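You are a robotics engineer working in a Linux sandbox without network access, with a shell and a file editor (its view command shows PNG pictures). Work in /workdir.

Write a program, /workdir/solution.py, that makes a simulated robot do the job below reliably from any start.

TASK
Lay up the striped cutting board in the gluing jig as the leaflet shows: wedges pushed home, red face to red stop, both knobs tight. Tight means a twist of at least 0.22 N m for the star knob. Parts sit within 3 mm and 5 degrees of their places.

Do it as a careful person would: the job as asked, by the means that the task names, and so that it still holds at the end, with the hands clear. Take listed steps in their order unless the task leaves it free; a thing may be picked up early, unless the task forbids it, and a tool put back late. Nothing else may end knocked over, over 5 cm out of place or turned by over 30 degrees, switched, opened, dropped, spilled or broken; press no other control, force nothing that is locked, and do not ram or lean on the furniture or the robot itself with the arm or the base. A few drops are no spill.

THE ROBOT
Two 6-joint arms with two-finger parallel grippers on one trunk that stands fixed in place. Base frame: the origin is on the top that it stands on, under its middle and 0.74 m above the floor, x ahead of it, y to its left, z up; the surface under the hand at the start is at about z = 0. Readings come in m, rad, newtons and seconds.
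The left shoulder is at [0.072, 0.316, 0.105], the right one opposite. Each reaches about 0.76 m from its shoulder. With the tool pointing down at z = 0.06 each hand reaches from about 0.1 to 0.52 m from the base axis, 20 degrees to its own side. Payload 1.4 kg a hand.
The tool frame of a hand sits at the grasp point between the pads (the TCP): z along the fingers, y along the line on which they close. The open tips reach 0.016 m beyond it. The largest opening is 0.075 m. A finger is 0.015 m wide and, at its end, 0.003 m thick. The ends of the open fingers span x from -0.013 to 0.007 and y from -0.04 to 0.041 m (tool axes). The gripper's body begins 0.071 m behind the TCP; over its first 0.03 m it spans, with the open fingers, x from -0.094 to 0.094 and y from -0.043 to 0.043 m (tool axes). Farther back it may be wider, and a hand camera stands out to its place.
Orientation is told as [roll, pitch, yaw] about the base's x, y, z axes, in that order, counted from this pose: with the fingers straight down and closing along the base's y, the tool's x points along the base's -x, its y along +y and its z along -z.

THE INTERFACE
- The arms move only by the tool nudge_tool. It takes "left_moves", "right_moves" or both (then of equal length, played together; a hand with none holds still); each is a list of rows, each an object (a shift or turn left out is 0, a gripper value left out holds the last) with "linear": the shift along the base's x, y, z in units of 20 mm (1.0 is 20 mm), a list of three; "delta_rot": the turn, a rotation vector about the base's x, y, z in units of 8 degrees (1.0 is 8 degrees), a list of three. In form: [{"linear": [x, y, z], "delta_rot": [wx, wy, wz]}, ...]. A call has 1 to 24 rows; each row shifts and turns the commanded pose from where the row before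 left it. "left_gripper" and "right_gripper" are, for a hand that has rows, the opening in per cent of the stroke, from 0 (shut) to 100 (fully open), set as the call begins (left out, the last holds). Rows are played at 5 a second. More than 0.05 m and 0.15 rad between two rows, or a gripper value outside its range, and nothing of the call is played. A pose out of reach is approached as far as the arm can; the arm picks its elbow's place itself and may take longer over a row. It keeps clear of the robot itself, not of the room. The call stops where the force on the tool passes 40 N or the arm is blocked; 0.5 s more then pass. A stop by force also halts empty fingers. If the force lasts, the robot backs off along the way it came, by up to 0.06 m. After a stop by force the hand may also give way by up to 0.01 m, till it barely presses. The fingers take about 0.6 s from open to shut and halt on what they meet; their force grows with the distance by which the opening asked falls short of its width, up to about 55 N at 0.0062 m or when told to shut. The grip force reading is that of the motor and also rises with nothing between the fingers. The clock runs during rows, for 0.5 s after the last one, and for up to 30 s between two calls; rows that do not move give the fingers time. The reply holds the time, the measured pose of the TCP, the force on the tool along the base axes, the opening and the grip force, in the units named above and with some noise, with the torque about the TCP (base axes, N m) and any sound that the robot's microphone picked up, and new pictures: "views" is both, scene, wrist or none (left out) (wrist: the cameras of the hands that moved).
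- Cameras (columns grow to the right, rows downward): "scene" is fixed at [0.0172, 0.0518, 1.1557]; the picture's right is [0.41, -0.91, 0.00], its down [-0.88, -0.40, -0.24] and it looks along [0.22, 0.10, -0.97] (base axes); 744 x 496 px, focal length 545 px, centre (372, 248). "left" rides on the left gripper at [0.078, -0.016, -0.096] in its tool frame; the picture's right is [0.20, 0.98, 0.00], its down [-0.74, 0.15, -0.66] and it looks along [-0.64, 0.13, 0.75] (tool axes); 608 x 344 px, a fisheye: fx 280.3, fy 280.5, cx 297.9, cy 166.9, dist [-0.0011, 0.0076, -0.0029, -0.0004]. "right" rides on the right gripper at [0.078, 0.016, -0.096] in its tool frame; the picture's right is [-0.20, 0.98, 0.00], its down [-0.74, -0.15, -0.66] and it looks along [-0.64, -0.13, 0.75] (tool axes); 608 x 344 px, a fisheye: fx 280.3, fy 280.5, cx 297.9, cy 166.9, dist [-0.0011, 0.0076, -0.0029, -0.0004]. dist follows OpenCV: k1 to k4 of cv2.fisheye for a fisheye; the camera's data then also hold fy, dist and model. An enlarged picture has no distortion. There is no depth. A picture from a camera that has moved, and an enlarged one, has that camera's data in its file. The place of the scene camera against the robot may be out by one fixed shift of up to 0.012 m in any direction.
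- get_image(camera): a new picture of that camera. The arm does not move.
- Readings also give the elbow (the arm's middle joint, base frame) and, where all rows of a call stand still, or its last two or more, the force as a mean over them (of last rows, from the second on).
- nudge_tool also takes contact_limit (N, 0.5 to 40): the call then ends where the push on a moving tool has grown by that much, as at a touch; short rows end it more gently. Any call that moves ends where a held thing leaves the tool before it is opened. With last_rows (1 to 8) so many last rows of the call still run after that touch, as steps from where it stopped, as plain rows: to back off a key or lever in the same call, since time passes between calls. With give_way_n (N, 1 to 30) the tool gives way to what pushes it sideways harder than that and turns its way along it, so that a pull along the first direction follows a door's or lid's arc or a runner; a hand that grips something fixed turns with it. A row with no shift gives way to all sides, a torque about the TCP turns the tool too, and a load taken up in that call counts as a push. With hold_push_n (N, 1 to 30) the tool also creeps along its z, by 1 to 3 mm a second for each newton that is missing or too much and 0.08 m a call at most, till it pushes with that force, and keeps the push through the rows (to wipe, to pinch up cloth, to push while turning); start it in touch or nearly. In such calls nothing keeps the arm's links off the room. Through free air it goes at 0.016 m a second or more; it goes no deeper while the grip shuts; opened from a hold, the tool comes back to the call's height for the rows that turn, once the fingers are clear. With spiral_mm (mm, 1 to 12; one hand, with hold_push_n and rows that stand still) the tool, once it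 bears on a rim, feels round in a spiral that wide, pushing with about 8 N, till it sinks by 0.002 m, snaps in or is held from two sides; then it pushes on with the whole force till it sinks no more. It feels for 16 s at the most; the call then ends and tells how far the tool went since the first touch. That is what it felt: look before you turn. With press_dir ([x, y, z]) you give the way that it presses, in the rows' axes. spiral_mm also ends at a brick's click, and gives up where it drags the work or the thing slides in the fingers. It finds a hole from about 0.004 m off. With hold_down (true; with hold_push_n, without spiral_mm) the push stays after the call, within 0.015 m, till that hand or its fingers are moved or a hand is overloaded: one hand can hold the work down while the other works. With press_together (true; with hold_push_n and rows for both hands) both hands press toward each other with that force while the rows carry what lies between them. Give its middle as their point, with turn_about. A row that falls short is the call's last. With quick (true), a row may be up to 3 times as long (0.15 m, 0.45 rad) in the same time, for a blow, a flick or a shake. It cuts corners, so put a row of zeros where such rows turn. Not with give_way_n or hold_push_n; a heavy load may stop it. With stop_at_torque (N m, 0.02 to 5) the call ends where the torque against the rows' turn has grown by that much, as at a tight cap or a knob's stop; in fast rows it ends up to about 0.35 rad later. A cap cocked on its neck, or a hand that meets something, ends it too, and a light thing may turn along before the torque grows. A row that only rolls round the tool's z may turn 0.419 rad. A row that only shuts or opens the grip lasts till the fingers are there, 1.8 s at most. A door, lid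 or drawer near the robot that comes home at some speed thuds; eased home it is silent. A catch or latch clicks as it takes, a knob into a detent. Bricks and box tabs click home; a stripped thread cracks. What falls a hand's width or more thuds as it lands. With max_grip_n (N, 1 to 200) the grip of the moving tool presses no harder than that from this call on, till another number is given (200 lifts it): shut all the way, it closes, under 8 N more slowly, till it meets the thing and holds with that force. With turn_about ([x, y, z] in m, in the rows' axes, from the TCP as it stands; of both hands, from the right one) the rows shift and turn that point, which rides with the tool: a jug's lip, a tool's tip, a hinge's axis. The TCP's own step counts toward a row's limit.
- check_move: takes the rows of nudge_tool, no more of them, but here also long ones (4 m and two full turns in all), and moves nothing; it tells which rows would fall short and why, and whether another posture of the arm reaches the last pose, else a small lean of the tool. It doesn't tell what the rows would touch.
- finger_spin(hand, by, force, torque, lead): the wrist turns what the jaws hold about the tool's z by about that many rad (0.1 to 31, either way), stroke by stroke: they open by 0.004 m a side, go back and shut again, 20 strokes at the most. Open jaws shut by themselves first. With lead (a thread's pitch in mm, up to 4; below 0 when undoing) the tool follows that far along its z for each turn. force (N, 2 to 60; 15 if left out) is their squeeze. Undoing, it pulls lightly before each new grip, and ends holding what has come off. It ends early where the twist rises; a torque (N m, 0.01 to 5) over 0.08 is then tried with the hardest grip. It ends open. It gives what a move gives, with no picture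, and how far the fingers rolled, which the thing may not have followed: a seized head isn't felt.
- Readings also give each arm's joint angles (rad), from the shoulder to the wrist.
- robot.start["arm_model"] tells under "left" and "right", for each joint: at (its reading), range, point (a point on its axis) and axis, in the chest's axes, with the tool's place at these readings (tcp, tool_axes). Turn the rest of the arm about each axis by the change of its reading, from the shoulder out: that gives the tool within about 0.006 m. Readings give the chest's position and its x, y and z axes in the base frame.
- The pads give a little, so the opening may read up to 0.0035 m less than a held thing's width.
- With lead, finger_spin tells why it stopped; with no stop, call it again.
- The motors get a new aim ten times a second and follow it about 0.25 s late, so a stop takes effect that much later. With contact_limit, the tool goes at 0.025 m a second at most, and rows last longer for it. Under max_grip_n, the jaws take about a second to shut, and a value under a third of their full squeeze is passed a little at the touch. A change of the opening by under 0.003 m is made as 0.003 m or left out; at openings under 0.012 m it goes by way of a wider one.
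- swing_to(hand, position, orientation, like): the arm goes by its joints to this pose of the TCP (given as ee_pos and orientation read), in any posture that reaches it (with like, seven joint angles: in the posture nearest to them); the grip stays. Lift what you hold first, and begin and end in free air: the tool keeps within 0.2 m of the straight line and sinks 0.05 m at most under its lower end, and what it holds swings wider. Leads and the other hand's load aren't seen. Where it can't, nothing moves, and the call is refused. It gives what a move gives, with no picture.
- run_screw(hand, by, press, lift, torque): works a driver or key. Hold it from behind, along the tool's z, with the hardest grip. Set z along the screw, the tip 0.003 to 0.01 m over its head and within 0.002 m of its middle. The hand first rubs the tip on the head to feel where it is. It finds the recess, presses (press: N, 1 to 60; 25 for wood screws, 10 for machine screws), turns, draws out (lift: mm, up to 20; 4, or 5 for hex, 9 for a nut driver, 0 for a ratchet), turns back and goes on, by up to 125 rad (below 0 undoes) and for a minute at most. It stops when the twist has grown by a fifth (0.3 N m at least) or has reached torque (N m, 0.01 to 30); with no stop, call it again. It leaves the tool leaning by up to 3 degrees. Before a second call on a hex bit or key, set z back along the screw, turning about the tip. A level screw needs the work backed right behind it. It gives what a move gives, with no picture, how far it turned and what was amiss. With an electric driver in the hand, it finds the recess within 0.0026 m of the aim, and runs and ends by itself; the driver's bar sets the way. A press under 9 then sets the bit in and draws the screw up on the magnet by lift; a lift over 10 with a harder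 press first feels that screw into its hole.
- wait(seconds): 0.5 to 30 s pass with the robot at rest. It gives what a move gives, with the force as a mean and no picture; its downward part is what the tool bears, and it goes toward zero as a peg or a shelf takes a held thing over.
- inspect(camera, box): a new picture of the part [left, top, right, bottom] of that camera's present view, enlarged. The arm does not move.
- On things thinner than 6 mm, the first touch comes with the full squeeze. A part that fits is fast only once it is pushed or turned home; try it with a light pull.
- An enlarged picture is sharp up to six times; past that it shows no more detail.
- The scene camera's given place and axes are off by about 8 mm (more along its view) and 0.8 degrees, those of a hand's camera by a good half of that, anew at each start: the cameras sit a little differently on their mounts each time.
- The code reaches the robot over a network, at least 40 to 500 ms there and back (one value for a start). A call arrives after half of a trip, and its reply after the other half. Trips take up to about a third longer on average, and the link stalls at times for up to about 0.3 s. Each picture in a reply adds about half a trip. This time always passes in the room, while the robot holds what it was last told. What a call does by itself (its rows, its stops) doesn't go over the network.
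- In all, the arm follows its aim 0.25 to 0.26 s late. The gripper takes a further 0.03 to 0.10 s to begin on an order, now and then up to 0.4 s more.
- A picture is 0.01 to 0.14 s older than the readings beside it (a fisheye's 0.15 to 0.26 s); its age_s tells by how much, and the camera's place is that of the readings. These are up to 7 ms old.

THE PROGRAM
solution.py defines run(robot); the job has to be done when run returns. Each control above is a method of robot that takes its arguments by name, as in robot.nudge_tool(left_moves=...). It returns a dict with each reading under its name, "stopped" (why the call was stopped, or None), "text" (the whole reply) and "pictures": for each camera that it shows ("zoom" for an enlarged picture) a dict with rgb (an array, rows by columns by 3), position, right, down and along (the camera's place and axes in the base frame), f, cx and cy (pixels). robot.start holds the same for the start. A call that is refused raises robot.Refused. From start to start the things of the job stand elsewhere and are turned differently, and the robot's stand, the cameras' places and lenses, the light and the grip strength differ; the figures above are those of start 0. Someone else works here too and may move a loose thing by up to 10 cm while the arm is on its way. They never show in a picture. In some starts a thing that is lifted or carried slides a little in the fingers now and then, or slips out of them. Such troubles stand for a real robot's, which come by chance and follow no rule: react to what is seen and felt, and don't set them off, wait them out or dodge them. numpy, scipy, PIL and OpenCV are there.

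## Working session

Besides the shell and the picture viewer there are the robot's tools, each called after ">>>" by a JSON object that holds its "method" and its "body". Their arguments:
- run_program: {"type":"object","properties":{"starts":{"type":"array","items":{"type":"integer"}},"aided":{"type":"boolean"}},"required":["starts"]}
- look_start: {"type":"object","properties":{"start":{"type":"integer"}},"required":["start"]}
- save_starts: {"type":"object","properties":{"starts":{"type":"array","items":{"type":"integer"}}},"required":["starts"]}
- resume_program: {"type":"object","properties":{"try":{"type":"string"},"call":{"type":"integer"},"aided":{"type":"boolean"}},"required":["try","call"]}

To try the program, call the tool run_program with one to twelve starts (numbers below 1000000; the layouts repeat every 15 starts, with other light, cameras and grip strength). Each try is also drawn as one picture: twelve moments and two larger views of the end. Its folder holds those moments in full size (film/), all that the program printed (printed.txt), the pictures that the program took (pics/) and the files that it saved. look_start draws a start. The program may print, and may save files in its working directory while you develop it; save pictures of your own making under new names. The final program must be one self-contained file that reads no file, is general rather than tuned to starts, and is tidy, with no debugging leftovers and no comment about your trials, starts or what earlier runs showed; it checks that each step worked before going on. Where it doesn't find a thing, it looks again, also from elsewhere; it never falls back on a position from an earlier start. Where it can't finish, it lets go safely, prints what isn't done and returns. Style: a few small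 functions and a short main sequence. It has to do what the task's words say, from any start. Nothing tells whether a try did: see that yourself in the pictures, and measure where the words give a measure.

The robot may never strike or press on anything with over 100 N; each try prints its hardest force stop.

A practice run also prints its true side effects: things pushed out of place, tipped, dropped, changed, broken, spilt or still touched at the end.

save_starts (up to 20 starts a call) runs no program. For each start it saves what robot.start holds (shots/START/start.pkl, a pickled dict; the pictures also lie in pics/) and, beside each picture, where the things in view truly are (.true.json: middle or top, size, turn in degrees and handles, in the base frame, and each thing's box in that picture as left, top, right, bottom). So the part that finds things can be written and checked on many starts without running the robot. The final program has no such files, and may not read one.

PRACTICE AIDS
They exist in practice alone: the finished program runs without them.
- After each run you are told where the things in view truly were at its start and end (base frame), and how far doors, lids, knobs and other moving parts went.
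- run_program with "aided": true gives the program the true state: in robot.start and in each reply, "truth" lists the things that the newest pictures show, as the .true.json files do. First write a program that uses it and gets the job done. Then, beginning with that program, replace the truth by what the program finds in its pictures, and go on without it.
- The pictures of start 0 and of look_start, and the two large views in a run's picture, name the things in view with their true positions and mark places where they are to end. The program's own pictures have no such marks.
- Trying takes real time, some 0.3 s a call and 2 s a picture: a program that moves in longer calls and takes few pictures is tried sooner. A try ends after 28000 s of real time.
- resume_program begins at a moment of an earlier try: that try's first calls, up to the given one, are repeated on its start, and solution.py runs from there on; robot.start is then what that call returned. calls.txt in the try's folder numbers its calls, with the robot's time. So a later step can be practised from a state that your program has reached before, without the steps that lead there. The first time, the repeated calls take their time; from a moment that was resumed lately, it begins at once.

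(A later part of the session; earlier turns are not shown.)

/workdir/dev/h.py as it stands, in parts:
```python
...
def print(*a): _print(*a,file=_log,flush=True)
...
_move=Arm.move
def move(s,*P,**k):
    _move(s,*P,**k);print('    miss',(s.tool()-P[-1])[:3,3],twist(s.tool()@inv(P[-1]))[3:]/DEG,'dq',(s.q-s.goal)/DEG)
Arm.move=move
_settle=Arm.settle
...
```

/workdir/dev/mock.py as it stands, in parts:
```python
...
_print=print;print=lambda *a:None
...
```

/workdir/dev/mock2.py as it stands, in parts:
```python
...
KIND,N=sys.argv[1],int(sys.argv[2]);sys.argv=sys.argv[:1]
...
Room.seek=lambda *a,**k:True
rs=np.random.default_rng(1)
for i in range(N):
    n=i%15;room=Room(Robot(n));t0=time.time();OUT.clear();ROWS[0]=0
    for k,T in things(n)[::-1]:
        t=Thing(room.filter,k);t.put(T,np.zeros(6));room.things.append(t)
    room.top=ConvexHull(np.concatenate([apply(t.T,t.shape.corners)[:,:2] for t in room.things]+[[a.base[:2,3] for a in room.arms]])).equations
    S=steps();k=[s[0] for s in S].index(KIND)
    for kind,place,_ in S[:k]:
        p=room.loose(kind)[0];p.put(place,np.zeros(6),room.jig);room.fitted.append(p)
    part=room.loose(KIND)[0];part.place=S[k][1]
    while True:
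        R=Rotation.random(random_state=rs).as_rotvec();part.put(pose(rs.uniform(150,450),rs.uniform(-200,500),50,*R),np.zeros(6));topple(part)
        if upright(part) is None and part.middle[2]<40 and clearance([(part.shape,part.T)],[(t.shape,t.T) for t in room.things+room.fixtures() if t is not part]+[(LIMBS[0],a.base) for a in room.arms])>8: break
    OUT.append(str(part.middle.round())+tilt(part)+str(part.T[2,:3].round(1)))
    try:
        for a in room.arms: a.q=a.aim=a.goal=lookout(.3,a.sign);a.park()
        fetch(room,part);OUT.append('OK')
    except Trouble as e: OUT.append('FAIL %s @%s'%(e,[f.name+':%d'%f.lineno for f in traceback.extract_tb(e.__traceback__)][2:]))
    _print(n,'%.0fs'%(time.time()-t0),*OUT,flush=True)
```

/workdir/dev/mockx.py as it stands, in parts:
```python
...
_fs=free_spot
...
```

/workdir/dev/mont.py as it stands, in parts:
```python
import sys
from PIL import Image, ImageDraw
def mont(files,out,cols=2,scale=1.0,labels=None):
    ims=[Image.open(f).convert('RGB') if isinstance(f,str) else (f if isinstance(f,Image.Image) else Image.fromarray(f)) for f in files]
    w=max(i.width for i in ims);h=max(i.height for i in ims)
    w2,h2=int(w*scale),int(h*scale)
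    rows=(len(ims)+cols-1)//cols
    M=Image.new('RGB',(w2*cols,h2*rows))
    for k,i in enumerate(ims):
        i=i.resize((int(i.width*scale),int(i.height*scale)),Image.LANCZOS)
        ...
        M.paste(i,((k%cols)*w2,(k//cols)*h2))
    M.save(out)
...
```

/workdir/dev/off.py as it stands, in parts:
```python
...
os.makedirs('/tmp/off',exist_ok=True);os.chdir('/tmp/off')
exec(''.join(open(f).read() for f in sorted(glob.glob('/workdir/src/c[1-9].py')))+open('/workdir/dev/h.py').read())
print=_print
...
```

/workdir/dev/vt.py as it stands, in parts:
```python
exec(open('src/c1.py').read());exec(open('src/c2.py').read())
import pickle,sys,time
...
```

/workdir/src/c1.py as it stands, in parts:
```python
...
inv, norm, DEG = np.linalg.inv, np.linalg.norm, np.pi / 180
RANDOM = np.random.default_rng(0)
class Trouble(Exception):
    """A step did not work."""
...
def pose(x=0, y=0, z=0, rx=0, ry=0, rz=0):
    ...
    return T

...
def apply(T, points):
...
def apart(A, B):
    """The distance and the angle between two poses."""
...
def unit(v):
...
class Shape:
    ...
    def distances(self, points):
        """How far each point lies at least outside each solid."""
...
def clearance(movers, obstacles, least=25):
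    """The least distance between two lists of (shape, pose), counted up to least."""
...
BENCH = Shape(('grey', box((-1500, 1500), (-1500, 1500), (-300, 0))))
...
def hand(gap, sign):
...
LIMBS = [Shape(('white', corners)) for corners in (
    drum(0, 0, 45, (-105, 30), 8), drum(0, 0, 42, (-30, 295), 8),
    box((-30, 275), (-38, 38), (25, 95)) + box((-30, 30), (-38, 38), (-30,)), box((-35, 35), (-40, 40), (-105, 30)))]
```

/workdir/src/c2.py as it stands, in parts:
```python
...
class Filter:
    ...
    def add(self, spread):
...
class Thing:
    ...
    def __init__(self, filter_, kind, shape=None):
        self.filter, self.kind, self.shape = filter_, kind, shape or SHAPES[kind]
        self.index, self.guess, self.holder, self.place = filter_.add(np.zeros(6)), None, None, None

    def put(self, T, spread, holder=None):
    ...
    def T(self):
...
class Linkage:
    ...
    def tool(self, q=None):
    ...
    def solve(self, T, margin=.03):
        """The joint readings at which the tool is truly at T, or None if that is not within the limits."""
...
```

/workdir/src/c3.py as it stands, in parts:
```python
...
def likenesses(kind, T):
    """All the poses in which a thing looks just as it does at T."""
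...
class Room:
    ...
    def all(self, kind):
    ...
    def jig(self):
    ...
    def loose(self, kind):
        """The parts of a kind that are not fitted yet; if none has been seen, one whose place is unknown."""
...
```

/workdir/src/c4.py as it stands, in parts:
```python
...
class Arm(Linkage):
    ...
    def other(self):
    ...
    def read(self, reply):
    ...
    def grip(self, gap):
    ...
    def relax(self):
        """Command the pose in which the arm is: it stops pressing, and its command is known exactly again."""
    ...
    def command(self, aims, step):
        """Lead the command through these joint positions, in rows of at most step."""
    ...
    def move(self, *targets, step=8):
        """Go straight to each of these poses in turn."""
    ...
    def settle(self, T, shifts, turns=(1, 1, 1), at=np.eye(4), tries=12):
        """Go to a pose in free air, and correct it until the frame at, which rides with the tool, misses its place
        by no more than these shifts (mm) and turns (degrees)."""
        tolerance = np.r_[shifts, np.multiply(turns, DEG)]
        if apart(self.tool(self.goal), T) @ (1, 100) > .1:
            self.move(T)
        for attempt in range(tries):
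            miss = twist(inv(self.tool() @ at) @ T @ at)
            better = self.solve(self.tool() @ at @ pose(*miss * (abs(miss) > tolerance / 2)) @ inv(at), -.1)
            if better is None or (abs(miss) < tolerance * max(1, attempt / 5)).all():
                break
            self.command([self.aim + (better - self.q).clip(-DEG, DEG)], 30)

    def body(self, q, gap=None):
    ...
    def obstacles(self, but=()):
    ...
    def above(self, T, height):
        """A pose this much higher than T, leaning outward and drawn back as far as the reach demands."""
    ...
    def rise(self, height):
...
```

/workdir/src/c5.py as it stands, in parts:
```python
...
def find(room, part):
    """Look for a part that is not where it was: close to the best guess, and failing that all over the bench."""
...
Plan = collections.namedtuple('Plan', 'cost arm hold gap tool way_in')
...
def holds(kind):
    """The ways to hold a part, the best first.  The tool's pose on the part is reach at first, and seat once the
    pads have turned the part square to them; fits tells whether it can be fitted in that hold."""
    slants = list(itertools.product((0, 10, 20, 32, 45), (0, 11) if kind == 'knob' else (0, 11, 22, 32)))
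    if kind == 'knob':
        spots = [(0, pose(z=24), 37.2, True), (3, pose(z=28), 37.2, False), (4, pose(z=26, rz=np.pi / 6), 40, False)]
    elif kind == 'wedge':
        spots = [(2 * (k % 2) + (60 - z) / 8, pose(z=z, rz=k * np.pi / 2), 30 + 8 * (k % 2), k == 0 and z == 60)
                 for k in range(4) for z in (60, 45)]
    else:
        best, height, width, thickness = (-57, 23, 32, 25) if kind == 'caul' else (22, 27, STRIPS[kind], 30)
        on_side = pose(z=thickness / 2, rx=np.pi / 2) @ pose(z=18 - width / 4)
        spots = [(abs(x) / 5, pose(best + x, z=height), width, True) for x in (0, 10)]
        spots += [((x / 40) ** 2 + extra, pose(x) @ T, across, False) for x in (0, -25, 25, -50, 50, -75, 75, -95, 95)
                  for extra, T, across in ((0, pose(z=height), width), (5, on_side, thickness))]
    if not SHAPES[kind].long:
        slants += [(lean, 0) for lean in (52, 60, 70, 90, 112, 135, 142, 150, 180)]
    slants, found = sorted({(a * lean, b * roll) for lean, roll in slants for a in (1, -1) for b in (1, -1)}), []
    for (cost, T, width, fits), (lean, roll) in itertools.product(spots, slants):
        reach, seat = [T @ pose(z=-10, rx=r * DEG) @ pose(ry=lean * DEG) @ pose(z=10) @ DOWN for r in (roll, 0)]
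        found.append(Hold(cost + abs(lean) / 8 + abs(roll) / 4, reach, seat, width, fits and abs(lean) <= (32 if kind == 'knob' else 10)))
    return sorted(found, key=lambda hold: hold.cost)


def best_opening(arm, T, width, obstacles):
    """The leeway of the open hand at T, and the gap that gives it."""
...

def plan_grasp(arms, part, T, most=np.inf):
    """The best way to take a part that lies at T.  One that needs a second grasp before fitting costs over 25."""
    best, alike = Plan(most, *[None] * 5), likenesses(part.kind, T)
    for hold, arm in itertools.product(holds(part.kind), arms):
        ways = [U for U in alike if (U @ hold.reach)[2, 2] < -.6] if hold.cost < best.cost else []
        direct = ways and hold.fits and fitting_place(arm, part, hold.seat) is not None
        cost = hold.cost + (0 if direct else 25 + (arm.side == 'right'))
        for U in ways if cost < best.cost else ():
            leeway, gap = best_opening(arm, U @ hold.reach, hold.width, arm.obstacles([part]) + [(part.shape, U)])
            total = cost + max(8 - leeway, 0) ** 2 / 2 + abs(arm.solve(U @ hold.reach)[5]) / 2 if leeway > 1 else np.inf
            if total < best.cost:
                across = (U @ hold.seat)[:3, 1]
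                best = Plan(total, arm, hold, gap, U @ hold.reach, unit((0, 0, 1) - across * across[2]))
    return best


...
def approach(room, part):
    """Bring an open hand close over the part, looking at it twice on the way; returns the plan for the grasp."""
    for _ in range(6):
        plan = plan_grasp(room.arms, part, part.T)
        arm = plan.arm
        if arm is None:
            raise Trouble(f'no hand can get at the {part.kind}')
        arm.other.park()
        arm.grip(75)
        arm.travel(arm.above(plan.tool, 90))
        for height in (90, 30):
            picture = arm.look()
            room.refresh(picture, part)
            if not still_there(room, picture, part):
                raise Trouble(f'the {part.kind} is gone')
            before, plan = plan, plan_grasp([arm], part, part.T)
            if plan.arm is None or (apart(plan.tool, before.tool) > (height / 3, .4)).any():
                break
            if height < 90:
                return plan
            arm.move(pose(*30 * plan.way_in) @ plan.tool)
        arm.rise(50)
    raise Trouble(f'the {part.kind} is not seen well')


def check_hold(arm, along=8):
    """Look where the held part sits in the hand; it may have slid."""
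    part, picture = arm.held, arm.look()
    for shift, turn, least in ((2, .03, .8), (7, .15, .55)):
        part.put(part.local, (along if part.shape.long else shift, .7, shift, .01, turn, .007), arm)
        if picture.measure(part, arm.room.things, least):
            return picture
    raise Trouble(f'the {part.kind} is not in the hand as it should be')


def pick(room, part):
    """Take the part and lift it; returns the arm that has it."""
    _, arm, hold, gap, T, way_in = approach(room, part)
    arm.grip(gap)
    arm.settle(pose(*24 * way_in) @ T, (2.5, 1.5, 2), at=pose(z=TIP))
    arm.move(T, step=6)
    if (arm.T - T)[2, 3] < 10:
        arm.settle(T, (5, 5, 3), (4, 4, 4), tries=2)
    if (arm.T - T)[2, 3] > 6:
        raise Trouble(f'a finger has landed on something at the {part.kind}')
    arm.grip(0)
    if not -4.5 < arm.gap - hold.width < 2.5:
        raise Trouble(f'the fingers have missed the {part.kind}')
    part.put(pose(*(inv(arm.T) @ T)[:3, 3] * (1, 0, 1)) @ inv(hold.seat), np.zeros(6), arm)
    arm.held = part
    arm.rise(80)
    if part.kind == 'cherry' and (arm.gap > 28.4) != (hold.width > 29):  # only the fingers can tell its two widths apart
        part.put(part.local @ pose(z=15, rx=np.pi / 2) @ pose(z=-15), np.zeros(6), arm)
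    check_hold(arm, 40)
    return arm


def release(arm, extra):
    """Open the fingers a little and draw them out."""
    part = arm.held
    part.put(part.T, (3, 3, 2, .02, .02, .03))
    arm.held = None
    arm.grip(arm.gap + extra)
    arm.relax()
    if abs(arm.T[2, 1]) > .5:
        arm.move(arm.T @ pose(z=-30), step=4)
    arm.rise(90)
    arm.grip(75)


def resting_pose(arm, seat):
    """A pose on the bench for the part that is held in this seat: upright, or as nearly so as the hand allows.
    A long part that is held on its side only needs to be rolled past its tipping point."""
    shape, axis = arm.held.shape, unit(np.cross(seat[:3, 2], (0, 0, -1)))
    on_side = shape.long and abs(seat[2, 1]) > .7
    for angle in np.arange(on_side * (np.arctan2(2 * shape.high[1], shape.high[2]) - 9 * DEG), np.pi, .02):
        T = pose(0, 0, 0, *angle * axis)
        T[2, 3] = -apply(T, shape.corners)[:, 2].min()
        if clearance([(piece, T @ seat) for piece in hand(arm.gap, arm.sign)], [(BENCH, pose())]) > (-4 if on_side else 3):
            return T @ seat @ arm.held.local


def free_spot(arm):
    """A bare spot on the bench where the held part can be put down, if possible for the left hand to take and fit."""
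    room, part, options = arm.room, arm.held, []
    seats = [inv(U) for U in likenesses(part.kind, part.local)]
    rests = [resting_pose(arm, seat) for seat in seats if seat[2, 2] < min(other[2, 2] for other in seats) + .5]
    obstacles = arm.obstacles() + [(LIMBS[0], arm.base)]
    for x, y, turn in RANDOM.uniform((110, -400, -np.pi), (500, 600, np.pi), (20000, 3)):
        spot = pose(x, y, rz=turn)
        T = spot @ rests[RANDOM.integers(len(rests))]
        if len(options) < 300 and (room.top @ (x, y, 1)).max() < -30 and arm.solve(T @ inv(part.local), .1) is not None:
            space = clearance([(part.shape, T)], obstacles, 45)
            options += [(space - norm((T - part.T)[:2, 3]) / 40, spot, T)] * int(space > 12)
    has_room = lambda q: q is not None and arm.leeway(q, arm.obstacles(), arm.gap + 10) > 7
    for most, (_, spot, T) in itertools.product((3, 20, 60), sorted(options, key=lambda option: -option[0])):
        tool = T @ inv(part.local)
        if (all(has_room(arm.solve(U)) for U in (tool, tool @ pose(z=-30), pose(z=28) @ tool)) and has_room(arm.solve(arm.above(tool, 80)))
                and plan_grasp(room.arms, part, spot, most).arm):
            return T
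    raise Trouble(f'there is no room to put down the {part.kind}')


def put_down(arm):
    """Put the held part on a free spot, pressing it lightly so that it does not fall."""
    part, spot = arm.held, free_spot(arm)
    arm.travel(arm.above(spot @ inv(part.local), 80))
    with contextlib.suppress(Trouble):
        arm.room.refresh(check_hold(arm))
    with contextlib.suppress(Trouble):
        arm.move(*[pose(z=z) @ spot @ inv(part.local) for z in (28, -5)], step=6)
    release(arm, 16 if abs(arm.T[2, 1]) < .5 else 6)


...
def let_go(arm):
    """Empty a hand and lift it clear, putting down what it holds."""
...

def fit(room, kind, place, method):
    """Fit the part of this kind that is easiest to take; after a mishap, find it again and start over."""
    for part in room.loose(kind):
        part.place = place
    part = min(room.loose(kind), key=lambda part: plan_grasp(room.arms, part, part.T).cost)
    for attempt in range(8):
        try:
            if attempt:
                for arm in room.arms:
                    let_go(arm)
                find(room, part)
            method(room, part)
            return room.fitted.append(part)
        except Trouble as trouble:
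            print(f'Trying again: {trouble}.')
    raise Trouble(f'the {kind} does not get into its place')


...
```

```bash
cd /workdir; cp -r src dev/old/src_e; python3 - <<'E'
import re
def sub(f,a,b):
    s=open(f).read();assert s.count(a)==1,(f,a,s.count(a));open(f,'w').write(s.replace(a,b))
sub('src/c2.py',"""        self.index, self.guess, self.holder, self.place = filter_.add(np.zeros(6)), None, None, None
""","""        self.index, self.guess, self.holder, self.place, self.tried = filter_.add(np.zeros(6)), None, None, None, []
""")
sub('src/c4.py',"""                break
            self.command([self.aim + (better""","""                break
            if norm(self.reply[f'{self.side}_contact_force']) > 22:
                raise Trouble(f'the {self.side} hand has met something')
            self.command([self.aim + (better""")
f='src/c5.py'
sub(f,"pose(z=18 - width / 4)","pose(z=13 + width / 7)")
sub(f,'''def plan_grasp(arms, part, T, most=np.inf):
    """The best way to take a part that lies at T.  One that needs a second grasp before fitting costs over 25."""
    best, alike = Plan(most, *[None] * 5), likenesses(part.kind, T)
''','''def plan_grasp(arms, part, T, most=np.inf, shunned=(), liked=()):
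    """The best way to take a part that lies at T, with the tool rather near the liked poses than near the shunned.
    A way that needs a second grasp before fitting costs over 25."""
    best, alike = Plan(most, *[None] * 5), likenesses(part.kind, T)
    near = lambda tool, others: sum((apart(tool, other) < (22, .3)).all() for other in others)
''')
sub(f,'''            leeway, gap = best_opening(arm, U @ hold.reach, hold.width, arm.obstacles([part]) + [(part.shape, U)])
            total = cost + max(8 - leeway, 0) ** 2 / 2 + abs(arm.solve(U @ hold.reach)[5]) / 2 if leeway > 1 else np.inf
            if total < best.cost:
                across = (U @ hold.seat)[:3, 1]
                best = Plan(total, arm, hold, gap, U @ hold.reach, unit((0, 0, 1) - across * across[2]))
''','''            tool, across = U @ hold.reach, (U @ hold.seat)[:3, 1]
            leeway, gap = best_opening(arm, tool, hold.width, arm.obstacles([part]) + [(part.shape, U)])
            if leeway > 1:
                total = (cost + max(8 - leeway, 0) ** 2 / 2 + abs(arm.solve(tool)[5]) / 2 + 2 * (arm.solve(tool, .15) is None)
                         + 3 * near(tool, shunned) ** 2 + 5 * (len(liked) - near(tool, liked)))
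                if total < best.cost:
                    best = Plan(total, arm, hold, gap, tool, unit((0, 0, 1) - across * across[2]))
''')
sub(f,'''        plan = plan_grasp(room.arms, part, part.T)
        arm = plan.arm
        if arm is None:
            raise Trouble(f'no hand can get at the {part.kind}')
''','''        plan = plan_grasp(room.arms, part, part.T, shunned=part.tried)
        arm = plan.arm
        if arm is None:
            raise Trouble(f'no hand can get at the {part.kind}')
        part.tried.append(plan.tool)
''')
sub(f,'''plan_grasp([arm], part, part.T)
            if plan.arm''','''plan_grasp([arm], part, part.T, shunned=part.tried[:-1], liked=[plan.tool])
            if plan.arm''')
sub(f,'''            arm.move(pose(*30 * plan.way_in) @ plan.tool)
''','''            low = pose(*30 * plan.way_in) @ plan.tool
            if arm.leeway(arm.solve(low, -.1), arm.obstacles()) < 8:
                arm.grip(plan.gap)
            arm.move(low)
''')
sub(f,'''    for shift, turn, least in ((2, .03, .8), (7, .15, .55)):
''','''    for least, (shift, turn) in itertools.product((.8, .68, .55), ((2, .03), (7, .15))):
''')
sub(f,'''    check_hold(arm, 40)
    return arm
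''','''    check_hold(arm, 40)
    part.tried.clear()
    return arm


def way_back(tool):
    """The poses by which a hand that lies on its side draws its lower finger out from under a part."""
    x, y = -unit(tool[:2, 2])
    return [pose(x * back, y * back, up) @ tool for back, up in ((30, 0), (55, 18), (65, 55)) if abs(tool[2, 1]) > .5]
''')
sub(f,'''    arm.relax()
    if abs(arm.T[2, 1]) > .5:
        arm.move(arm.T @ pose(z=-30), step=4)
    arm.rise(90)
''','''    backward = way_back(arm.tool(arm.goal))
    if backward:
        arm.move(*backward, step=4)
    else:
        arm.relax()
    arm.rise(90)
''')
sub(f,"on_side * (np.arctan2(2 * shape.high[1], shape.high[2]) - 9 * DEG)","on_side * max(np.arctan2(2 * shape.high[1], shape.high[2]) - 15 * DEG, 18 * DEG)")
sub(f,'''        if (all(has_room(arm.solve(U)) for U in (tool, tool @ pose(z=-30), pose(z=28) @ tool)) and has_room(arm.solve(arm.above(tool, 80)))
''','''        if (all(has_room(arm.solve(U)) for U in (tool, *way_back(tool), pose(z=28) @ tool)) and has_room(arm.solve(arm.above(tool, 80)))
''')
sub(f,"    release(arm, 16 if abs(arm.T[2, 1]) < .5 else 6)\n","    release(arm, 15)\n")
sub('dev/h.py',"    _move(s,*P,**k);print(","    _move(s,*P,**k)\n    if P: print(")
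E
cat dev/mockx.py; export OMP_NUM_THREADS=1; (python3 dev/mock2.py maple 10; python3 dev/mock2.py cherry 6) > dev/o1 2>&1 & (python3 dev/mock2.py padauk 10; python3 dev/mock2.py caul 6) > dev/o2 2>&1; wait; cat dev/o1 dev/o2
```

```text
Arm.moment=property(lambda s:.6,lambda s,v:None)
def misplacement(pic,part,place,spread):
    part.put(place,spread,pic.arm.room.jig);return np.array([0,0,-.5,0,0,0])
print=lambda *a:OUT.append(str(a[1])) if a[0]=='way' else OUT.append(a[0]) if a[0].startswith('Try') else None
_tighten=tighten
def tighten(room,*a): _tighten(room,*a);room.left.want=0
_fs=free_spot
def free_spot(arm):
    global sorted
    import builtins
    sorted=lambda o,**k:(OUT.append('{%d}'%len(o)) if isinstance(o,list) and o and len(o[0])==3 else 0,builtins.sorted(o,**k))[1]
    try: return _fs(arm)
    finally: sorted=builtins.sorted
_route=Arm.route
def route(s,goal):
    try: return _route(s,goal)
    except Trouble:
        load=[(s.held.shape,s.held.local)] if s.held else []
        O=[(t.kind,[(t.shape,t.T)]) for t in s.room.things+s.room.fixtures() if t is not s.held]+[('other',s.other.body(s.other.q)),('bench',[(BENCH,pose())]),('self',[])]
        _print('ROUTE',s.goal,goal,s.tool(s.goal)[:3,3],s.tool(goal)[:3,3],s.other.q)
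        for f in np.linspace(0,1,11):
            q=s.goal+f*(goal-s.goal);_print('   ',round(f,1),[(k,round(l)) for k,o in O for l in [s.leeway(q,o,load=load)] if l<18])
        raise
Arm.route=route
0 8s [146. 382.   9.][89][-0. -1. -0.] maL31(25,0,90) {285} [17] [0] maL2 OK
1 5s [188. 441.   9.][89][ 0. -1. -0.] maL30(0,0,90) {300} [18] [0] maL0 OK
2 7s [ 163. -161.    9.][89][-0. -1. -0.] maL31(-25,0,90) {186} FAIL there is no room to put down the maple @['put_down:1267', 'free_spot:12', 'free_spot:1262']
3 6s [ 251. -121.    9.][89][ 0.  1. -0.] maL31(-25,0,90) {283} [18] [0] maL2 OK
4 8s [ 153. -203.    9.][89][0. 1. 0.] maL31(25,0,90) {300} FAIL there is no room to put down the maple @['put_down:1267', 'free_spot:12', 'free_spot:1262']
5 7s [298. 478.   9.][89][-0. -1.  0.] maL30(0,0,90) {300} [18] [0] maL0 OK
6 5s [168.  76.   9.][89][-0.  1. -0.] maL31(25,0,90) {300} [18] [0] maL1 OK
7 5s [ 335. -105.    9.][89][-0.  1.  0.] maR33(-50,0,90) {65} FAIL there is no room to put down the maple @['put_down:1267', 'free_spot:12', 'free_spot:1262']
8 7s [179. 160.   9.][89][ 0. -1. -0.] maL30(0,0,90) {256} FAIL there is no room to put down the maple @['put_down:1267', 'free_spot:12', 'free_spot:1262']
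9 8s [201. 398.   9.][89][-0. -1.  0.] maL30(0,0,90) {275} [18] [0] maL6(22,0,-21) OK
0 23s [148. 471.  14.][89][-0.  1. -0.] chL30(0,0,90) {71} [28] [0] chL12(22,0,21) OK
1 14s [ 143. -189.   14.][89][-0. -1.  0.] chR32(0,0,90) {74} [28] [0] chR27(22,0,0) {217} chL3 OK
2 5s [ 187. -207.   14.][89][-0.  1.  0.] chR32(0,0,90) {60} FAIL there is no room to put down the cherry @['put_down:1267', 'free_spot:12', 'free_spot:1262']
3 6s [214. -34.  14.][89][0. 1. 0.] chL30(0,0,90) {152} [28] [0] chL2 OK
4 17s [182.  28.  14.][89][-0.  1.  0.] chL30(25,0,90) {127} [28] [0] chL2 OK
5 6s [ 353. -199.   14.][89][-0. -1.  0.] chR31(0,0,90) {175} FAIL there is no room to put down the cherry @['put_down:1267', 'free_spot:12', 'free_spot:1262']
0 7s [164. -55.   7.][89][ 0.  1. -0.] paL30(0,0,90) {300} [18] [0] paL2 OK
1 3s [146. 382.   7.][89][-0. -1. -0.] paL31(25,0,90) {300} [18] [0] paL0 OK
2 5s [188. 441.   7.][89][-0. -1. -0.] paL30(0,0,90) {300} [18] [0] paL0 OK
3 4s [ 163. -161.    7.][89][-0. -1. -0.] paL31(-25,0,90) {300} [18] [0] paL1 OK
4 4s [ 251. -121.    7.][89][ 0.  1. -0.] paL31(-25,0,90) {300} [18] [0] paL0 OK
5 3s [378. -86.   7.][89][-0. -1.  0.] paL33(-51,-7,89) {300} [18] [0] paL2 OK
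6 4s [ 153. -203.    7.][89][0. 1. 0.] paL31(25,0,90) {300} [18] [0] paL0 OK
7 4s [413. 487.   7.][89][ 0. -1. -0.] paL31(0,0,90) {300} [18] [0] paL1 OK
8 4s [239. -41.   7.][89][-0.  1. -0.] paL31(0,0,90) {300} [18] [0] paL1 OK
9 5s [ 223. -163.    7.][89][ 0. -1.  0.] paR31(0,0,90) {300} [18] [0] paL1 OK
0 2s [331. 432.  16.][89][ 0. -1. -0.] caL30(0,0,90) {300} [37] [0] caL1 OK
1 2s [203. 373.  16.][89][0. 1. 0.] caL31(25,0,90) {300} [37] [0] caL0 OK
2 2s [347.  91.  16.][89][-0.  1.  0.] caL30(0,0,90) {300} [37] [0] caL0 OK
3 2s [317. -73.  16.][89][ 0.  1. -0.] caL31(0,0,90) {300} [37] [0] caL0 OK
4 2s [ 303. -107.   16.][89][-0. -1. -0.] caR31(0,0,90) {300} [37] [0] caL0 OK
5 2s [147.  22.  16.][89][-0.  1.  0.] caL31(0,0,90) {300} [37] [0] caL0 OK
```

```bash
cd /workdir; cat > /tmp/dbg.py <<'E'
import sys
s=open('dev/mock2.py').read()
s=s.replace("rs=np.random.default_rng(1)","""rs=np.random.default_rng(1)
_fs2=free_spot
def free_spot(arm):
    try: return _fs2(arm)
    except Trouble:
        room,part=arm.room,arm.held;C=collections.Counter()
        seats = [inv(U) for U in likenesses(part.kind, part.local)]
        rests = [resting_pose(arm, seat) for seat in seats if seat[2, 2] < min(other[2, 2] for other in seats) + .5]
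        obstacles = arm.obstacles() + [(LIMBS[0], arm.base)]
        for x, y, turn in RANDOM.uniform((50, -600, -np.pi), (620, 750, np.pi), (30000, 3)):
            spot = pose(x, y, rz=turn);T = spot @ rests[RANDOM.integers(len(rests))];tool=T @ inv(part.local)
            if arm.solve(tool,.1) is None: continue
            if clearance([(part.shape, T)], obstacles, 45)<12: C['space']+=1;continue
            why='ok'
            for i,U in enumerate((tool,pose(z=28)@tool,arm.above(tool,80),*way_back(tool))):
                q=arm.solve(U)
                if q is None: why='reach%d'%i;break
                if arm.leeway(q,arm.obstacles(),arm.gap+10)<=7: why='room%d'%i;break
            if why=='ok': why='ok inside' if (room.top @ (x, y, 1)).max() < -30 else 'ok rim' if (room.top @ (x, y, 1)).max() < 30 else 'ok outside'
            C[why]+=1
        _print(sorted(C.items()));raise
""")
exec(s)
E
export OMP_NUM_THREADS=1; python3 /tmp/dbg.py maple 9 > dev/o1 2>&1 & python3 /tmp/dbg.py cherry 6 > dev/o2 2>&1; wait; cat dev/o1 dev/o2 | grep -B1 FAIL | cut -c1-250
```

```text
[('ok inside', 1), ('ok outside', 21), ('ok rim', 5), ('reach1', 1), ('reach2', 3), ('reach3', 3), ('reach4', 2), ('reach5', 2), ('room0', 767), ('room1', 2), ('room2', 2), ('room3', 44), ('room4', 6), ('room5', 2), ('space', 5638)]
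2 16s [ 163. -161.    9.][89][-0. -1. -0.] maL31(-25,0,90) {186} FAIL there is no room to put down the maple @['put_down:1267', 'free_spot:22', 'free_spot:12', 'free_spot:1262']
--
[('ok inside', 1), ('reach1', 1), ('reach5', 1), ('room0', 436), ('room1', 1), ('room3', 1), ('room4', 1), ('space', 5084)]
7 12s [ 335. -105.    9.][89][-0.  1.  0.] maR33(-50,0,90) {77} FAIL there is no room to put down the maple @['put_down:1267', 'free_spot:22', 'free_spot:12', 'free_spot:1262']
[('ok inside', 6), ('ok outside', 101), ('ok rim', 40), ('reach1', 3), ('reach2', 10), ('reach3', 4), ('reach4', 13), ('reach5', 11), ('room0', 924), ('room1', 1), ('room2', 2), ('room3', 106), ('room4', 8), ('space', 5216)]
8 19s [179. 160.   9.][89][ 0. -1. -0.] maL30(0,0,90) {253} FAIL there is no room to put down the maple @['put_down:1267', 'free_spot:22', 'free_spot:12', 'free_spot:1262']
--
[('ok outside', 749), ('ok rim', 8), ('reach1', 10), ('reach2', 2), ('reach3', 15), ('reach4', 81), ('reach5', 78), ('room0', 354), ('room1', 9), ('room2', 2), ('room3', 60), ('room4', 31), ('room5', 6), ('space', 4139)]
2 23s [ 187. -207.   14.][89][-0.  1.  0.] chR32(0,0,90) {60} FAIL there is no room to put down the cherry @['put_down:1267', 'free_spot:22', 'free_spot:12', 'free_spot:1262']
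```

View /workdir/shots/2/pics/000_scene.png

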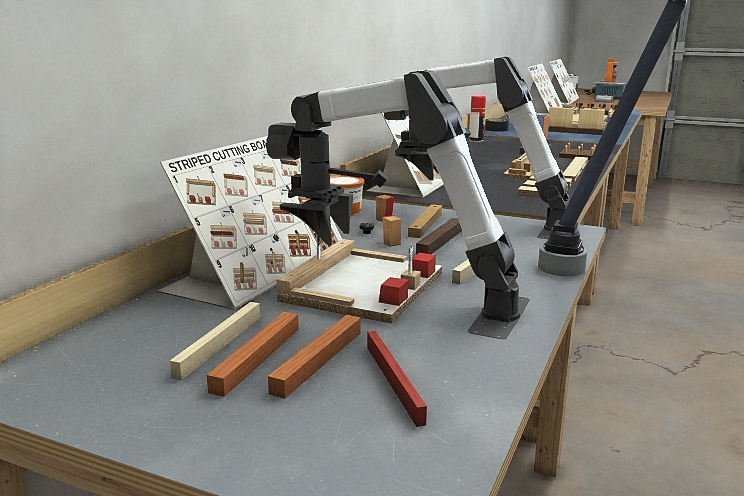

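```bash
cd /workdir; python3 - <<'E'
def sub(f,a,b):
    s=open(f).read();assert s.count(a)==1,(f,a,s.count(a));open(f,'w').write(s.replace(a,b))
f='src/c5.py'
s=open(f).read()
a=s.index('def resting_pose');b=s.index('def put_down')
s=s[:a]+'''def resting_pose(arm, seat, righted):
    """A pose on the bench for the part that is held in this seat: upright as nearly as the hand allows, or else with
    the fingers straight down.  A long part that is held on its side only needs to be rolled past its tipping point."""
    shape, axis = arm.held.shape, unit(np.cross(seat[:3, 2], (0, 0, -1)))
    on_side = shape.long and abs(seat[2, 1]) > .7
    least = on_side * max(np.arctan2(2 * shape.high[1], shape.high[2]) - 15 * DEG, 18 * DEG)
    for angle in np.arange(least if righted else np.arccos(-seat[2, 2].clip(-1, 1)), 4, .02):
        T = pose(0, 0, 0, *angle * axis)
        T[2, 3] = -apply(T, shape.corners)[:, 2].min()
        if not righted or clearance([(piece, T @ seat) for piece in hand(arm.gap, arm.sign)], [(BENCH, pose())]) > 3 - 7 * on_side:
            break
    return T @ seat @ arm.held.local


def free_spot(arm, righted):
    """A bare spot on the bench where the held part can be put down, if possible for the left hand to take and fit."""
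    room, part, options = arm.room, arm.held, []
    seats = [inv(U) for U in likenesses(part.kind, part.local)]
    rests = [resting_pose(arm, seat, righted) for seat in seats if seat[2, 2] < min(other[2, 2] for other in seats) + .5]
    obstacles = arm.obstacles()
    has_room = lambda q: q is not None and arm.leeway(q, obstacles, arm.gap + 10, least=8) > 7
    for x, y, turn in RANDOM.uniform((110, -400, -np.pi), (500, 600, np.pi), (40000, 3)):
        if len(options) < 200 and (room.top @ (x, y, 1)).max() < -20:
            spot = pose(x, y, rz=turn)
            T = spot @ rests[RANDOM.integers(len(rests))]
            q = arm.solve(T @ inv(part.local), .1)
            space = 0 if q is None else clearance([(part.shape, T)], obstacles + [(LIMBS[0], arm.base)], 45)
            options += [(space - norm((T - part.T)[:2, 3]) / 40, spot, T)] * int(space > 12 and has_room(q))
    for most, (_, spot, T) in itertools.product((3, 20, 60), sorted(options, key=lambda option: -option[0])):
        tool = T @ inv(part.local)
        if (all(has_room(arm.solve(U)) for U in (*way_back(tool), pose(z=28) @ tool)) and has_room(arm.solve(arm.above(tool, 80)))
                and plan_grasp(room.arms, part, spot, most).arm):
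            return T
    if righted:
        return free_spot(arm, False)
    raise Trouble(f'there is no room to put down the {part.kind}')


'''+s[b:]
open(f,'w').write(s)
sub(f,"free_spot(arm)\n    arm.travel","free_spot(arm, True)\n    arm.travel")
sub(f,'''def fit(room, kind, place, method):
    """Fit the part of this kind that is easiest to take; after a mishap, find it again and start over."""
    for part in room.loose(kind):
        part.place = place
    part = min(room.loose(kind), key=lambda part: plan_grasp(room.arms, part, part.T).cost)
    for attempt in range(8):
        try:
            if attempt:
                for arm in room.arms:
                    let_go(arm)
                find(room, part)
            method(room, part)
''','''def easiest(room, kind, place):
    """The loose part of this kind to go on with: one that lies on the jig, or else the one that is easiest to take."""
    for part in room.loose(kind):
        part.place = place
        if room.jig.shape.distances(apply(inv(room.jig.T) @ part.T, part.shape.feelers) * (1, 1, 0) + (0, 0, 9)).min() < -8:
            return part
    return min(room.loose(kind), key=lambda part: plan_grasp(room.arms, part, part.T, shunned=part.tried).cost)


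def fit(room, kind, place, method):
    """Fit a part of this kind; after a mishap, find it again and start over."""
    for attempt in range(8):
        try:
            if attempt:
                for arm in room.arms:
                    let_go(arm)
                find(room, part)
            part = easiest(room, kind, place)
            method(room, part)
''')
s=open('dev/mockx.py').read().replace('def free_spot(arm):','def free_spot(arm,*a):').replace('return _fs(arm)','return _fs(arm,*a)');open('dev/mockx.py','w').write(s)
s=open('dev/mock2.py').read().replace("k=[s[0] for s in S].index(KIND)","k=max(i for i,s in enumerate(S) if s[0]==KIND)");open('dev/mock2.py','w').write(s)
E
export OMP_NUM_THREADS=1; (python3 dev/mock2.py maple 15; python3 dev/mock2.py wedge 8) > dev/o1 2>&1 & (python3 dev/mock2.py cherry 15; python3 dev/mock2.py knob 8) > dev/o2 2>&1; wait; cat dev/o1 dev/o2 | cut -c1-200
```

```text
0 17s [ 223. -116.    9.][89][0. 1. 0.] maL30(0,0,90) {200} [18] [0] maL1 OK
1 16s [154.  88.   9.][89][ 0.  1. -0.] maL30(0,0,90) {200} [18] [0] maL0 OK
2 12s [146. 382.   9.][89][-0. -1. -0.] maL31(25,0,90) {200} [18] [0] maL0 OK
3 8s [247. -96.   9.][89][-0.  1. -0.] maL31(0,0,90) {200} [18] [0] maL1 OK
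4 18s [213. -40.   9.][89][ 0. -1. -0.] maL31(0,0,90) {200} [18] [0] maL0 OK
5 5s [210.  61.   9.][89][-0. -1.  0.] maL30(0,0,90) {200} [18] [0] maL1 OK
6 9s [188. 441.   9.][89][ 0. -1. -0.] maL30(0,0,90) {200} [18] [0] maL0 OK
7 6s [238. 487.   9.][89][-0.  1.  0.] maL30(0,0,90) {200} [18] [0] maL0 OK
8 8s [ 163. -161.    9.][89][-0. -1. -0.] maL31(-25,0,90) {200} [18] [0] maL1 OK
9 9s [ 251. -121.    9.][89][ 0.  1. -0.] maL31(-25,0,90) {200} [18] [0] maL1 OK
10 5s [ 172. -159.    9.][89][ 0.  1. -0.] maL31(-25,0,90) {200} [18] [0] maL2 OK
11 10s [ 153. -203.    9.][89][0. 1. 0.] maL31(25,0,90) {200} [18] [0] maL1 OK
12 18s [395.   8.   9.][89][ 0. -1.  0.] maL30(0,0,90) {134} [18] [0] maL0 OK
13 18s [173. -22.   9.][89][ 0. -1.  0.] maL30(0,0,90) {123} [18] [0] maL1 OK
14 7s [190. 470.   9.][89][-0.  1.  0.] maL31(0,0,90) {200} [18] [0] maL0 OK
0 5s [301. 468.  15.][89][0. 1. 0.] weL37(0,54,-54) {200} [9] [0] weL0 OK
1 4s [206. 474.  32.][179][-0.  0. -1.] weL42(-7,0,166) {200} [91] [90] weL32(-7,-52,0) {200} weL0 OK
2 2s [393. -19.  15.][90][-0.  1. -0.] weR34(0,35,-35) {200} weL1 OK
3 5s [332. 418.  15.][90][ 0. -1. -0.] weL38(0,69,69) {200} [29] [90] weL34(0,-40,40) {200} weL0 OK
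4 2s [234.  18.  15.][89][0. 1. 0.] weL33(0,35,-35) {200} weL0 OK
5 2s [347.  73.  15.][89][0. 1. 0.] weR34(0,35,-35) {200} weL1 OK
6 3s [258.  53.  15.][89][-0. -1.  0.] weL33(0,35,35) {200} weL0 OK
7 4s [355. 440.  15.][90][ 0. -1. -0.] weL38(0,-69,69) {200} [25] [90] weL38(0,-54,54) {200} [11] [0] weL1 OK
0 5s [331. 430.  14.][89][ 0. -1. -0.] chL30(0,0,90) {200} [28] [0] chL0 OK
1 3s [332. 403.  14.][89][-0.  1.  0.] chL30(0,0,90) {200} [28] [0] chL0 OK
2 6s [347.  88.  14.][89][-0.  1. -0.] chL30(0,0,90) {200} [28] [0] chL0 OK
3 4s [ 223. -116.   14.][89][-0.  1. -0.] chL30(0,0,90) {200} [28] [0] chL1 OK
4 6s [213. -40.  14.][89][ 0. -1. -0.] chL31(0,0,90) {200} [28] [0] chL0 OK
5 4s [210.  61.  14.][89][-0. -1.  0.] chL30(0,0,90) {200} [28] [0] chL1 OK
6 6s [188. 441.  14.][89][ 0. -1. -0.] chL30(0,0,90) {200} [28] [0] chL0 OK
7 5s [238. 487.  14.][89][-0.  1.  0.] chL30(0,0,90) {200} [28] [0] chL0 OK
8 7s [ 163. -161.   14.][89][-0. -1. -0.] chR32(0,0,90) {200} [28] [0] chL1 OK
9 4s [ 172. -159.   14.][89][-0.  1. -0.] chL31(-1,-7,89) {200} [28] [0] chL1 OK
10 4s [413. 487.  14.][89][ 0. -1. -0.] chL31(0,0,90) {200} [28] [0] chL1 OK
11 6s [179.  52.  14.][89][-0. -1. -0.] chL31(25,0,90) {200} [28] [0] chL0 OK
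12 11s [449. 245.  14.][89][-0.  1.  0.] chL34(0,0,101) {200} [28] [0] chL1 OK
13 6s [313. 496.  14.][89][ 0. -1.  0.] chL30(0,0,90) {200} [28] [0] chL0 OK
14 4s [ 157. -107.   14.][89][-0. -1.  0.] chL30(0,0,90) {200} [28] [0] chL1 OK
0 6s [196.  93.  18.][89][ 0.9 -0.5  0. ] knL42(10,89,0) {200} [48] [54] knL4(-5,-32,0) OK
1 4s [298. 478.  12.][179][-0.  0. -1.] knL44(-6,-142,0) {200} [90] [90] knL33(-8,-60,0) {200} [10] [0] knL1 OK
2 3s [202. 477.  12.][179][-0. -0. -1.] knL43(-6,-142,0) {200} [90] [89] knL33(-8,-60,0) {200} [10] [0] knL0 OK
3 4s [330. 430.  12.][179][ 0.  0. -1.] knL44(-6,-142,0) {200} [90] [90] knL37(-10,-90,0) {200} [38] [54] knL25(-5,-31,-10) OK
4 1s [335. 402.  15.][59][-0.7  0.4  0.5] knL13(-3,-19,10) OK
5 1s [398.  -8.  15.][59][0.  0.9 0.5] knL17(-5,-32,0) OK
6 4s [386. -40.  12.][179][ 0. -0. -1.] knL44(-6,-142,0) {200} [90] [90] knR32(7,44,0) {200} knL1 OK
7 4s [249.  20.  12.][179][ 0.  0. -1.] knL44(-6,-142,0) {200} [90] [89] knR32(7,44,0) {200} knL3 OK
```

```bash
cd /workdir; grep -E "SAMPLE|HUNT|FORCED|Trying" runs/035_start48/log.txt | tail -48 | head -30 | cut -c1-150; cat dev/hs.py; cat dev/ht.py | head -30; cat dev/off.py
```

```text
HUNT 0.00 [482.16 137.03  35.82] [-0.36 -0.72 -0.59] ('true', [0.478, 0.136, 0.018], 89.0, 90)
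SAMPLE knob 13 1088 1091 1094
HUNT 0.00 [325.98 292.    71.91] [-0.93 -0.34 -0.11] ('true', [0.247, 0.23, 0.084], 40.0, 0)
Trying again: the knob is not to be seen.
SAMPLE knob 13 1106 1109 1112
HUNT 0.00 [460.31  75.54  46.12] [ 0.11  0.99 -0.12] ('true', [0.478, 0.136, 0.018], 89.0, 90)
SAMPLE knob 13 1116 1119 1122
HUNT 0.00 [250.44 201.35  95.91] [-0.83  0.02 -0.56] ('true', [0.247, 0.23, 0.084], 40.0, 0)
SAMPLE knob 13 1125 1128 1131 1135 1138 1141 1144 1148 1151 1154 1158 1161 1164
HUNT 0.00 [472.36 134.97   9.73] [-0.96  0.26 -0.01] ('true', [0.478, 0.136, 0.018], 89.0, 90)
SAMPLE knob 13 1169 1172 1175
HUNT 0.00 [280.79 -32.76  17.56] [ 0.37 -0.41 -0.83] ('true', [0.478, 0.136, 0.018], 89.0, 90)
SAMPLE knob 13 1182 1185 1188
HUNT 0.00 [ 46.24 -31.63  94.63] [-0.21  0.33 -0.92] ('true', [0.247, 0.23, 0.084], 40.0, 0)
Trying again: the knob is not to be seen.
SAMPLE knob 13 1199 1202 1205
HUNT 0.00 [ 68.91 195.95  21.12] [ 0.82 -0.23 -0.52] ('true', [0.247, 0.23, 0.084], 40.0, 0)
SAMPLE knob 13 1211 1214 1217
HUNT 0.00 [ 25.72 342.31  26.27] [ 0.35  0.86 -0.38] ('true', [0.247, 0.23, 0.084], 40.0, 0)
SAMPLE knob 13 1221 1224 1227 1231 1234 1237 1240 1244 1247 1250 1254 1257 1260
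HUNT 0.00 [477.1  241.2    4.74] [-0.41  0.89  0.19] ('true', [0.478, 0.136, 0.018], 89.0, 90)
SAMPLE knob 13 1265 1268 1271
HUNT 0.00 [520.24  90.97 112.46] [-0.92  0.37 -0.15] ('true', [0.478, 0.136, 0.018], 89.0, 90)
SAMPLE knob 13 1275 1278 1281
HUNT 0.00 [495.61 266.94  21.52] [-0.37 -0.68 -0.63] ('true', [0.478, 0.136, 0.018], 89.0, 90)
Trying again: the knob is not to be seen.
SAMPLE knob 13 1292 1295 1298
HUNT 0.00 [533.24 124.72 109.18] [-0.88 -0.35 -0.34] ('true', [0.478, 0.136, 0.018], 89.0, 90)
SAMPLE knob 13 1302 1305 1308
HUNT 0.00 [470.42 116.92  64.93] [-0.62 -0.55 -0.56] ('true', [0.478, 0.136, 0.018], 89.0, 90)
# offline hunt over all samples: hs.py [-v] [-kKIND] [-nN] runs
exec(open('/workdir/dev/ht.py').read().split("if __name__")[0])
import re
V='-v' in sys.argv;opt=lambda c:[a[2:] for a in sys.argv if a[:2]=='-'+c]
print=lambda *a:_print(*a) if V and 'measure' not in str(a[0]) else 0
if not V: draw=lambda p:None
def samples(runs):
  for run in runs:
    log=open(f'/workdir/runs/{run}/log.txt').read()
    for m in re.finditer(r"SAMPLE (\w+) (\d+) (\d+) (\d+) (\d+)\n.*?HUNT[^\n]*'true', \[([^\]]*)\], (\S+), (\d+)",log,re.S):
        kind,i,ns=m[1],int(m[2]),[int(m[k]) for k in(3,4,5)];c=np.array(eval(m[6]))*1000
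        if opt('k') and kind not in opt('k') or opt('n') and m[3] not in opt('n'): continue
        room,P=pics_of(run,ns);part=room.things[i];room.fitted=[]
        T=[t for p in P for t in p.truth or []]
        seen=[p for p in P if p.at(p.clear,p.project(apply(inv(p.camera()),c[None]+[[0,0,0],[15,0,0],[-15,0,0],[0,15,0],[0,-15,0]]))).any() and norm(p.camera()[:3,3]-c)<420]
        if len(seen)<2: continue
        for t in room.things[2:]:
            if t is not part and t.kind!='tub' and not any(t.kind in o['name'] and norm(np.array(o['centre'])*1000-t.middle)<25 for o in T) and any(p.at(p.clear,p.project(apply(inv(p.camera()),t.middle[None])))[0] for p in P): room.things.remove(t)
        part.put(pose(*(c+RANDOM.normal(0,20,3))[:2],rz=RANDOM.normal()),np.zeros(6))
        yield run,ns,room,P,part,c,int(m[8]),len(seen)
if __name__=='__main__':
  for run,ns,room,P,part,c,tilt,n in samples([a for a in sys.argv[1:] if a[0]!='-']):
    t0=time.process_time()
    for p in P: room.refresh(p,part)
    N=[];Room.note=lambda s,tag,pic,th,sc,T,*a:N.append((sc*(.2+a[0]),sc,a[0],apply(T,th.shape.middle),np.arccos(T[2,2].clip(-1,1))/DEG)) if tag=='hunt' else 0
    ok=room.hunt(P,part,part.middle,250)
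    _print(run[-2:],ns[0],part.kind,'views',n,'%.2f'%ok,'err',(part.middle-c).round(),'tilt',tilt,int(np.arccos(part.T[2,2].clip(-1,1))/DEG),'z',int(c[2]),'best %.2f %.2f'%max(N,key=lambda n:n[0])[1:3],'phantom %.2f %.2f'%max([(0,0,0)]+[n for n in N if norm(n[3]-part.middle)>20],key=lambda n:n[0])[1:3],'cpu %.0f'%(time.process_time()-t0),flush=True)
    if V: cv2.imwrite('/workdir/dev/m1.png',np.hstack([cv2.imread('o%03d.png'%p.n) for p in P]))
# offline hunt: ht.py run kind n1 n2 n3 ...
exec(open('/workdir/dev/off.py').read())
def pics_of(run,ns):
    room,_=state(run,ns[-1]);P=[]
    for n in ns:
        d=pickle.load(open(f'/workdir/runs/{run}/s{n:03d}.pkl','rb'));arm=room.arms[d['side']=='right'];a=d['arms'][d['side']=='right'];arm.q,arm.gap=a['q'],a['gap']
        p=Picture(arm,{**d['pic'],'rgb':cv2.imdecode(d['pic']['rgb'],1)});p.n=n;p.seen=[];p.truth=d['truth'];P.append(p)
    return room,P
if __name__=='__main__':
    print=lambda *a:_print(*a) if 'measure' not in str(a[0]) or '-v' in sys.argv else 0
    run,kind=sys.argv[1:3];room,P=pics_of(run,[int(a) for a in sys.argv[3:] if a[0]!='-'])
    part=min((p for p in room.all(kind) if p not in room.fitted),key=lambda p:norm(p.middle-P[-1].arm.T[:3,3]));part.put(pose(30,20)@part.T,np.zeros(6))
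    _print({(tuple(t['centre']),t['yaw'],t['tilt']) for p in P for t in p.truth or [] if kind in t['name']})
    t0=time.process_time()
    for p in P: room.refresh(p,part)
    _print(room.hunt(P,part,part.middle,250),part.middle,part.T[2,:3],time.process_time()-t0)
    cv2.imwrite('/workdir/dev/m1.png',np.vstack([cv2.imread('o%03d.png'%p.n) for p in P]))
# offline access to a saved look: room,pic=state('016_start0',246)
import glob,os,pickle,json,sys
os.makedirs('/tmp/off',exist_ok=True);os.chdir('/tmp/off')
exec(''.join(open(f).read() for f in sorted(glob.glob('/workdir/src/c[1-9].py')))+open('/workdir/dev/h.py').read())
print=_print
class Dummy:
    start=pickle.load(open('/workdir/shots/0/start.pkl','rb'));Refused=Exception
def state(run,n):
    room=Room(Proxy(Dummy));d=load(room,f'/workdir/runs/{run}/s{n:03d}.pkl');arm=room.arms[d['side']=='right']
    p=Picture(arm,{**d['pic'],'rgb':cv2.imdecode(d['pic']['rgb'],1)});p.mask_hand(hand(arm.gap,arm.sign)[:2]);p.n=n;p.seen=[]
    return room,p
```

```bash
cd /workdir; grep -E "SAMPLE|HUNT|FORCED|Trying" runs/035_start48/log.txt | sed -n '/FORCED DROP knob/,$p' | head -12 | cut -c1-150; ns=$(grep -E "SAMPLE|FORCED" runs/035_start48/log.txt | sed -n '/FORCED DROP knob/,$p' | grep SAMPLE | head -2 | cut -d' ' -f4- ); echo $ns; python3 dev/mont.py dev/m1.png 3 1 $(for n in $ns; do echo runs/035_start48/o$n.png; done)
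```

```text
FORCED DROP knob [441.26 204.61 163.84]
Trying again: forced drop.
SAMPLE knob 13 921 924 927
HUNT 0.00 [476.36 133.42  43.07] [-0.49 -0.69 -0.54] ('true', [0.478, 0.136, 0.018], 89.0, 90)
SAMPLE knob 13 930 933 936
HUNT 0.00 [248.31 208.59 101.89] [ 0.29  0.18 -0.94] ('true', [0.247, 0.23, 0.084], 40.0, 0)
SAMPLE knob 13 939 942 945 949 952 955 958 962 965 968 972 975 978
HUNT 0.00 [472.32 134.31   7.8 ] [-0.68 -0.73 -0.01] ('true', [0.478, 0.136, 0.018], 89.0, 90)
SAMPLE knob 13 983 986 989
HUNT 0.00 [245.22 215.16 102.45] [ 0.05 -0.01 -1.  ] ('true', [0.247, 0.23, 0.084], 40.0, 0)
SAMPLE knob 13 993 996 999
HUNT 0.00 [460.21  97.63  60.78] [-0.74 -0.22  0.64] ('true', [0.478, 0.136, 0.018], 89.0, 90)
921 924 927 930 933 936
```

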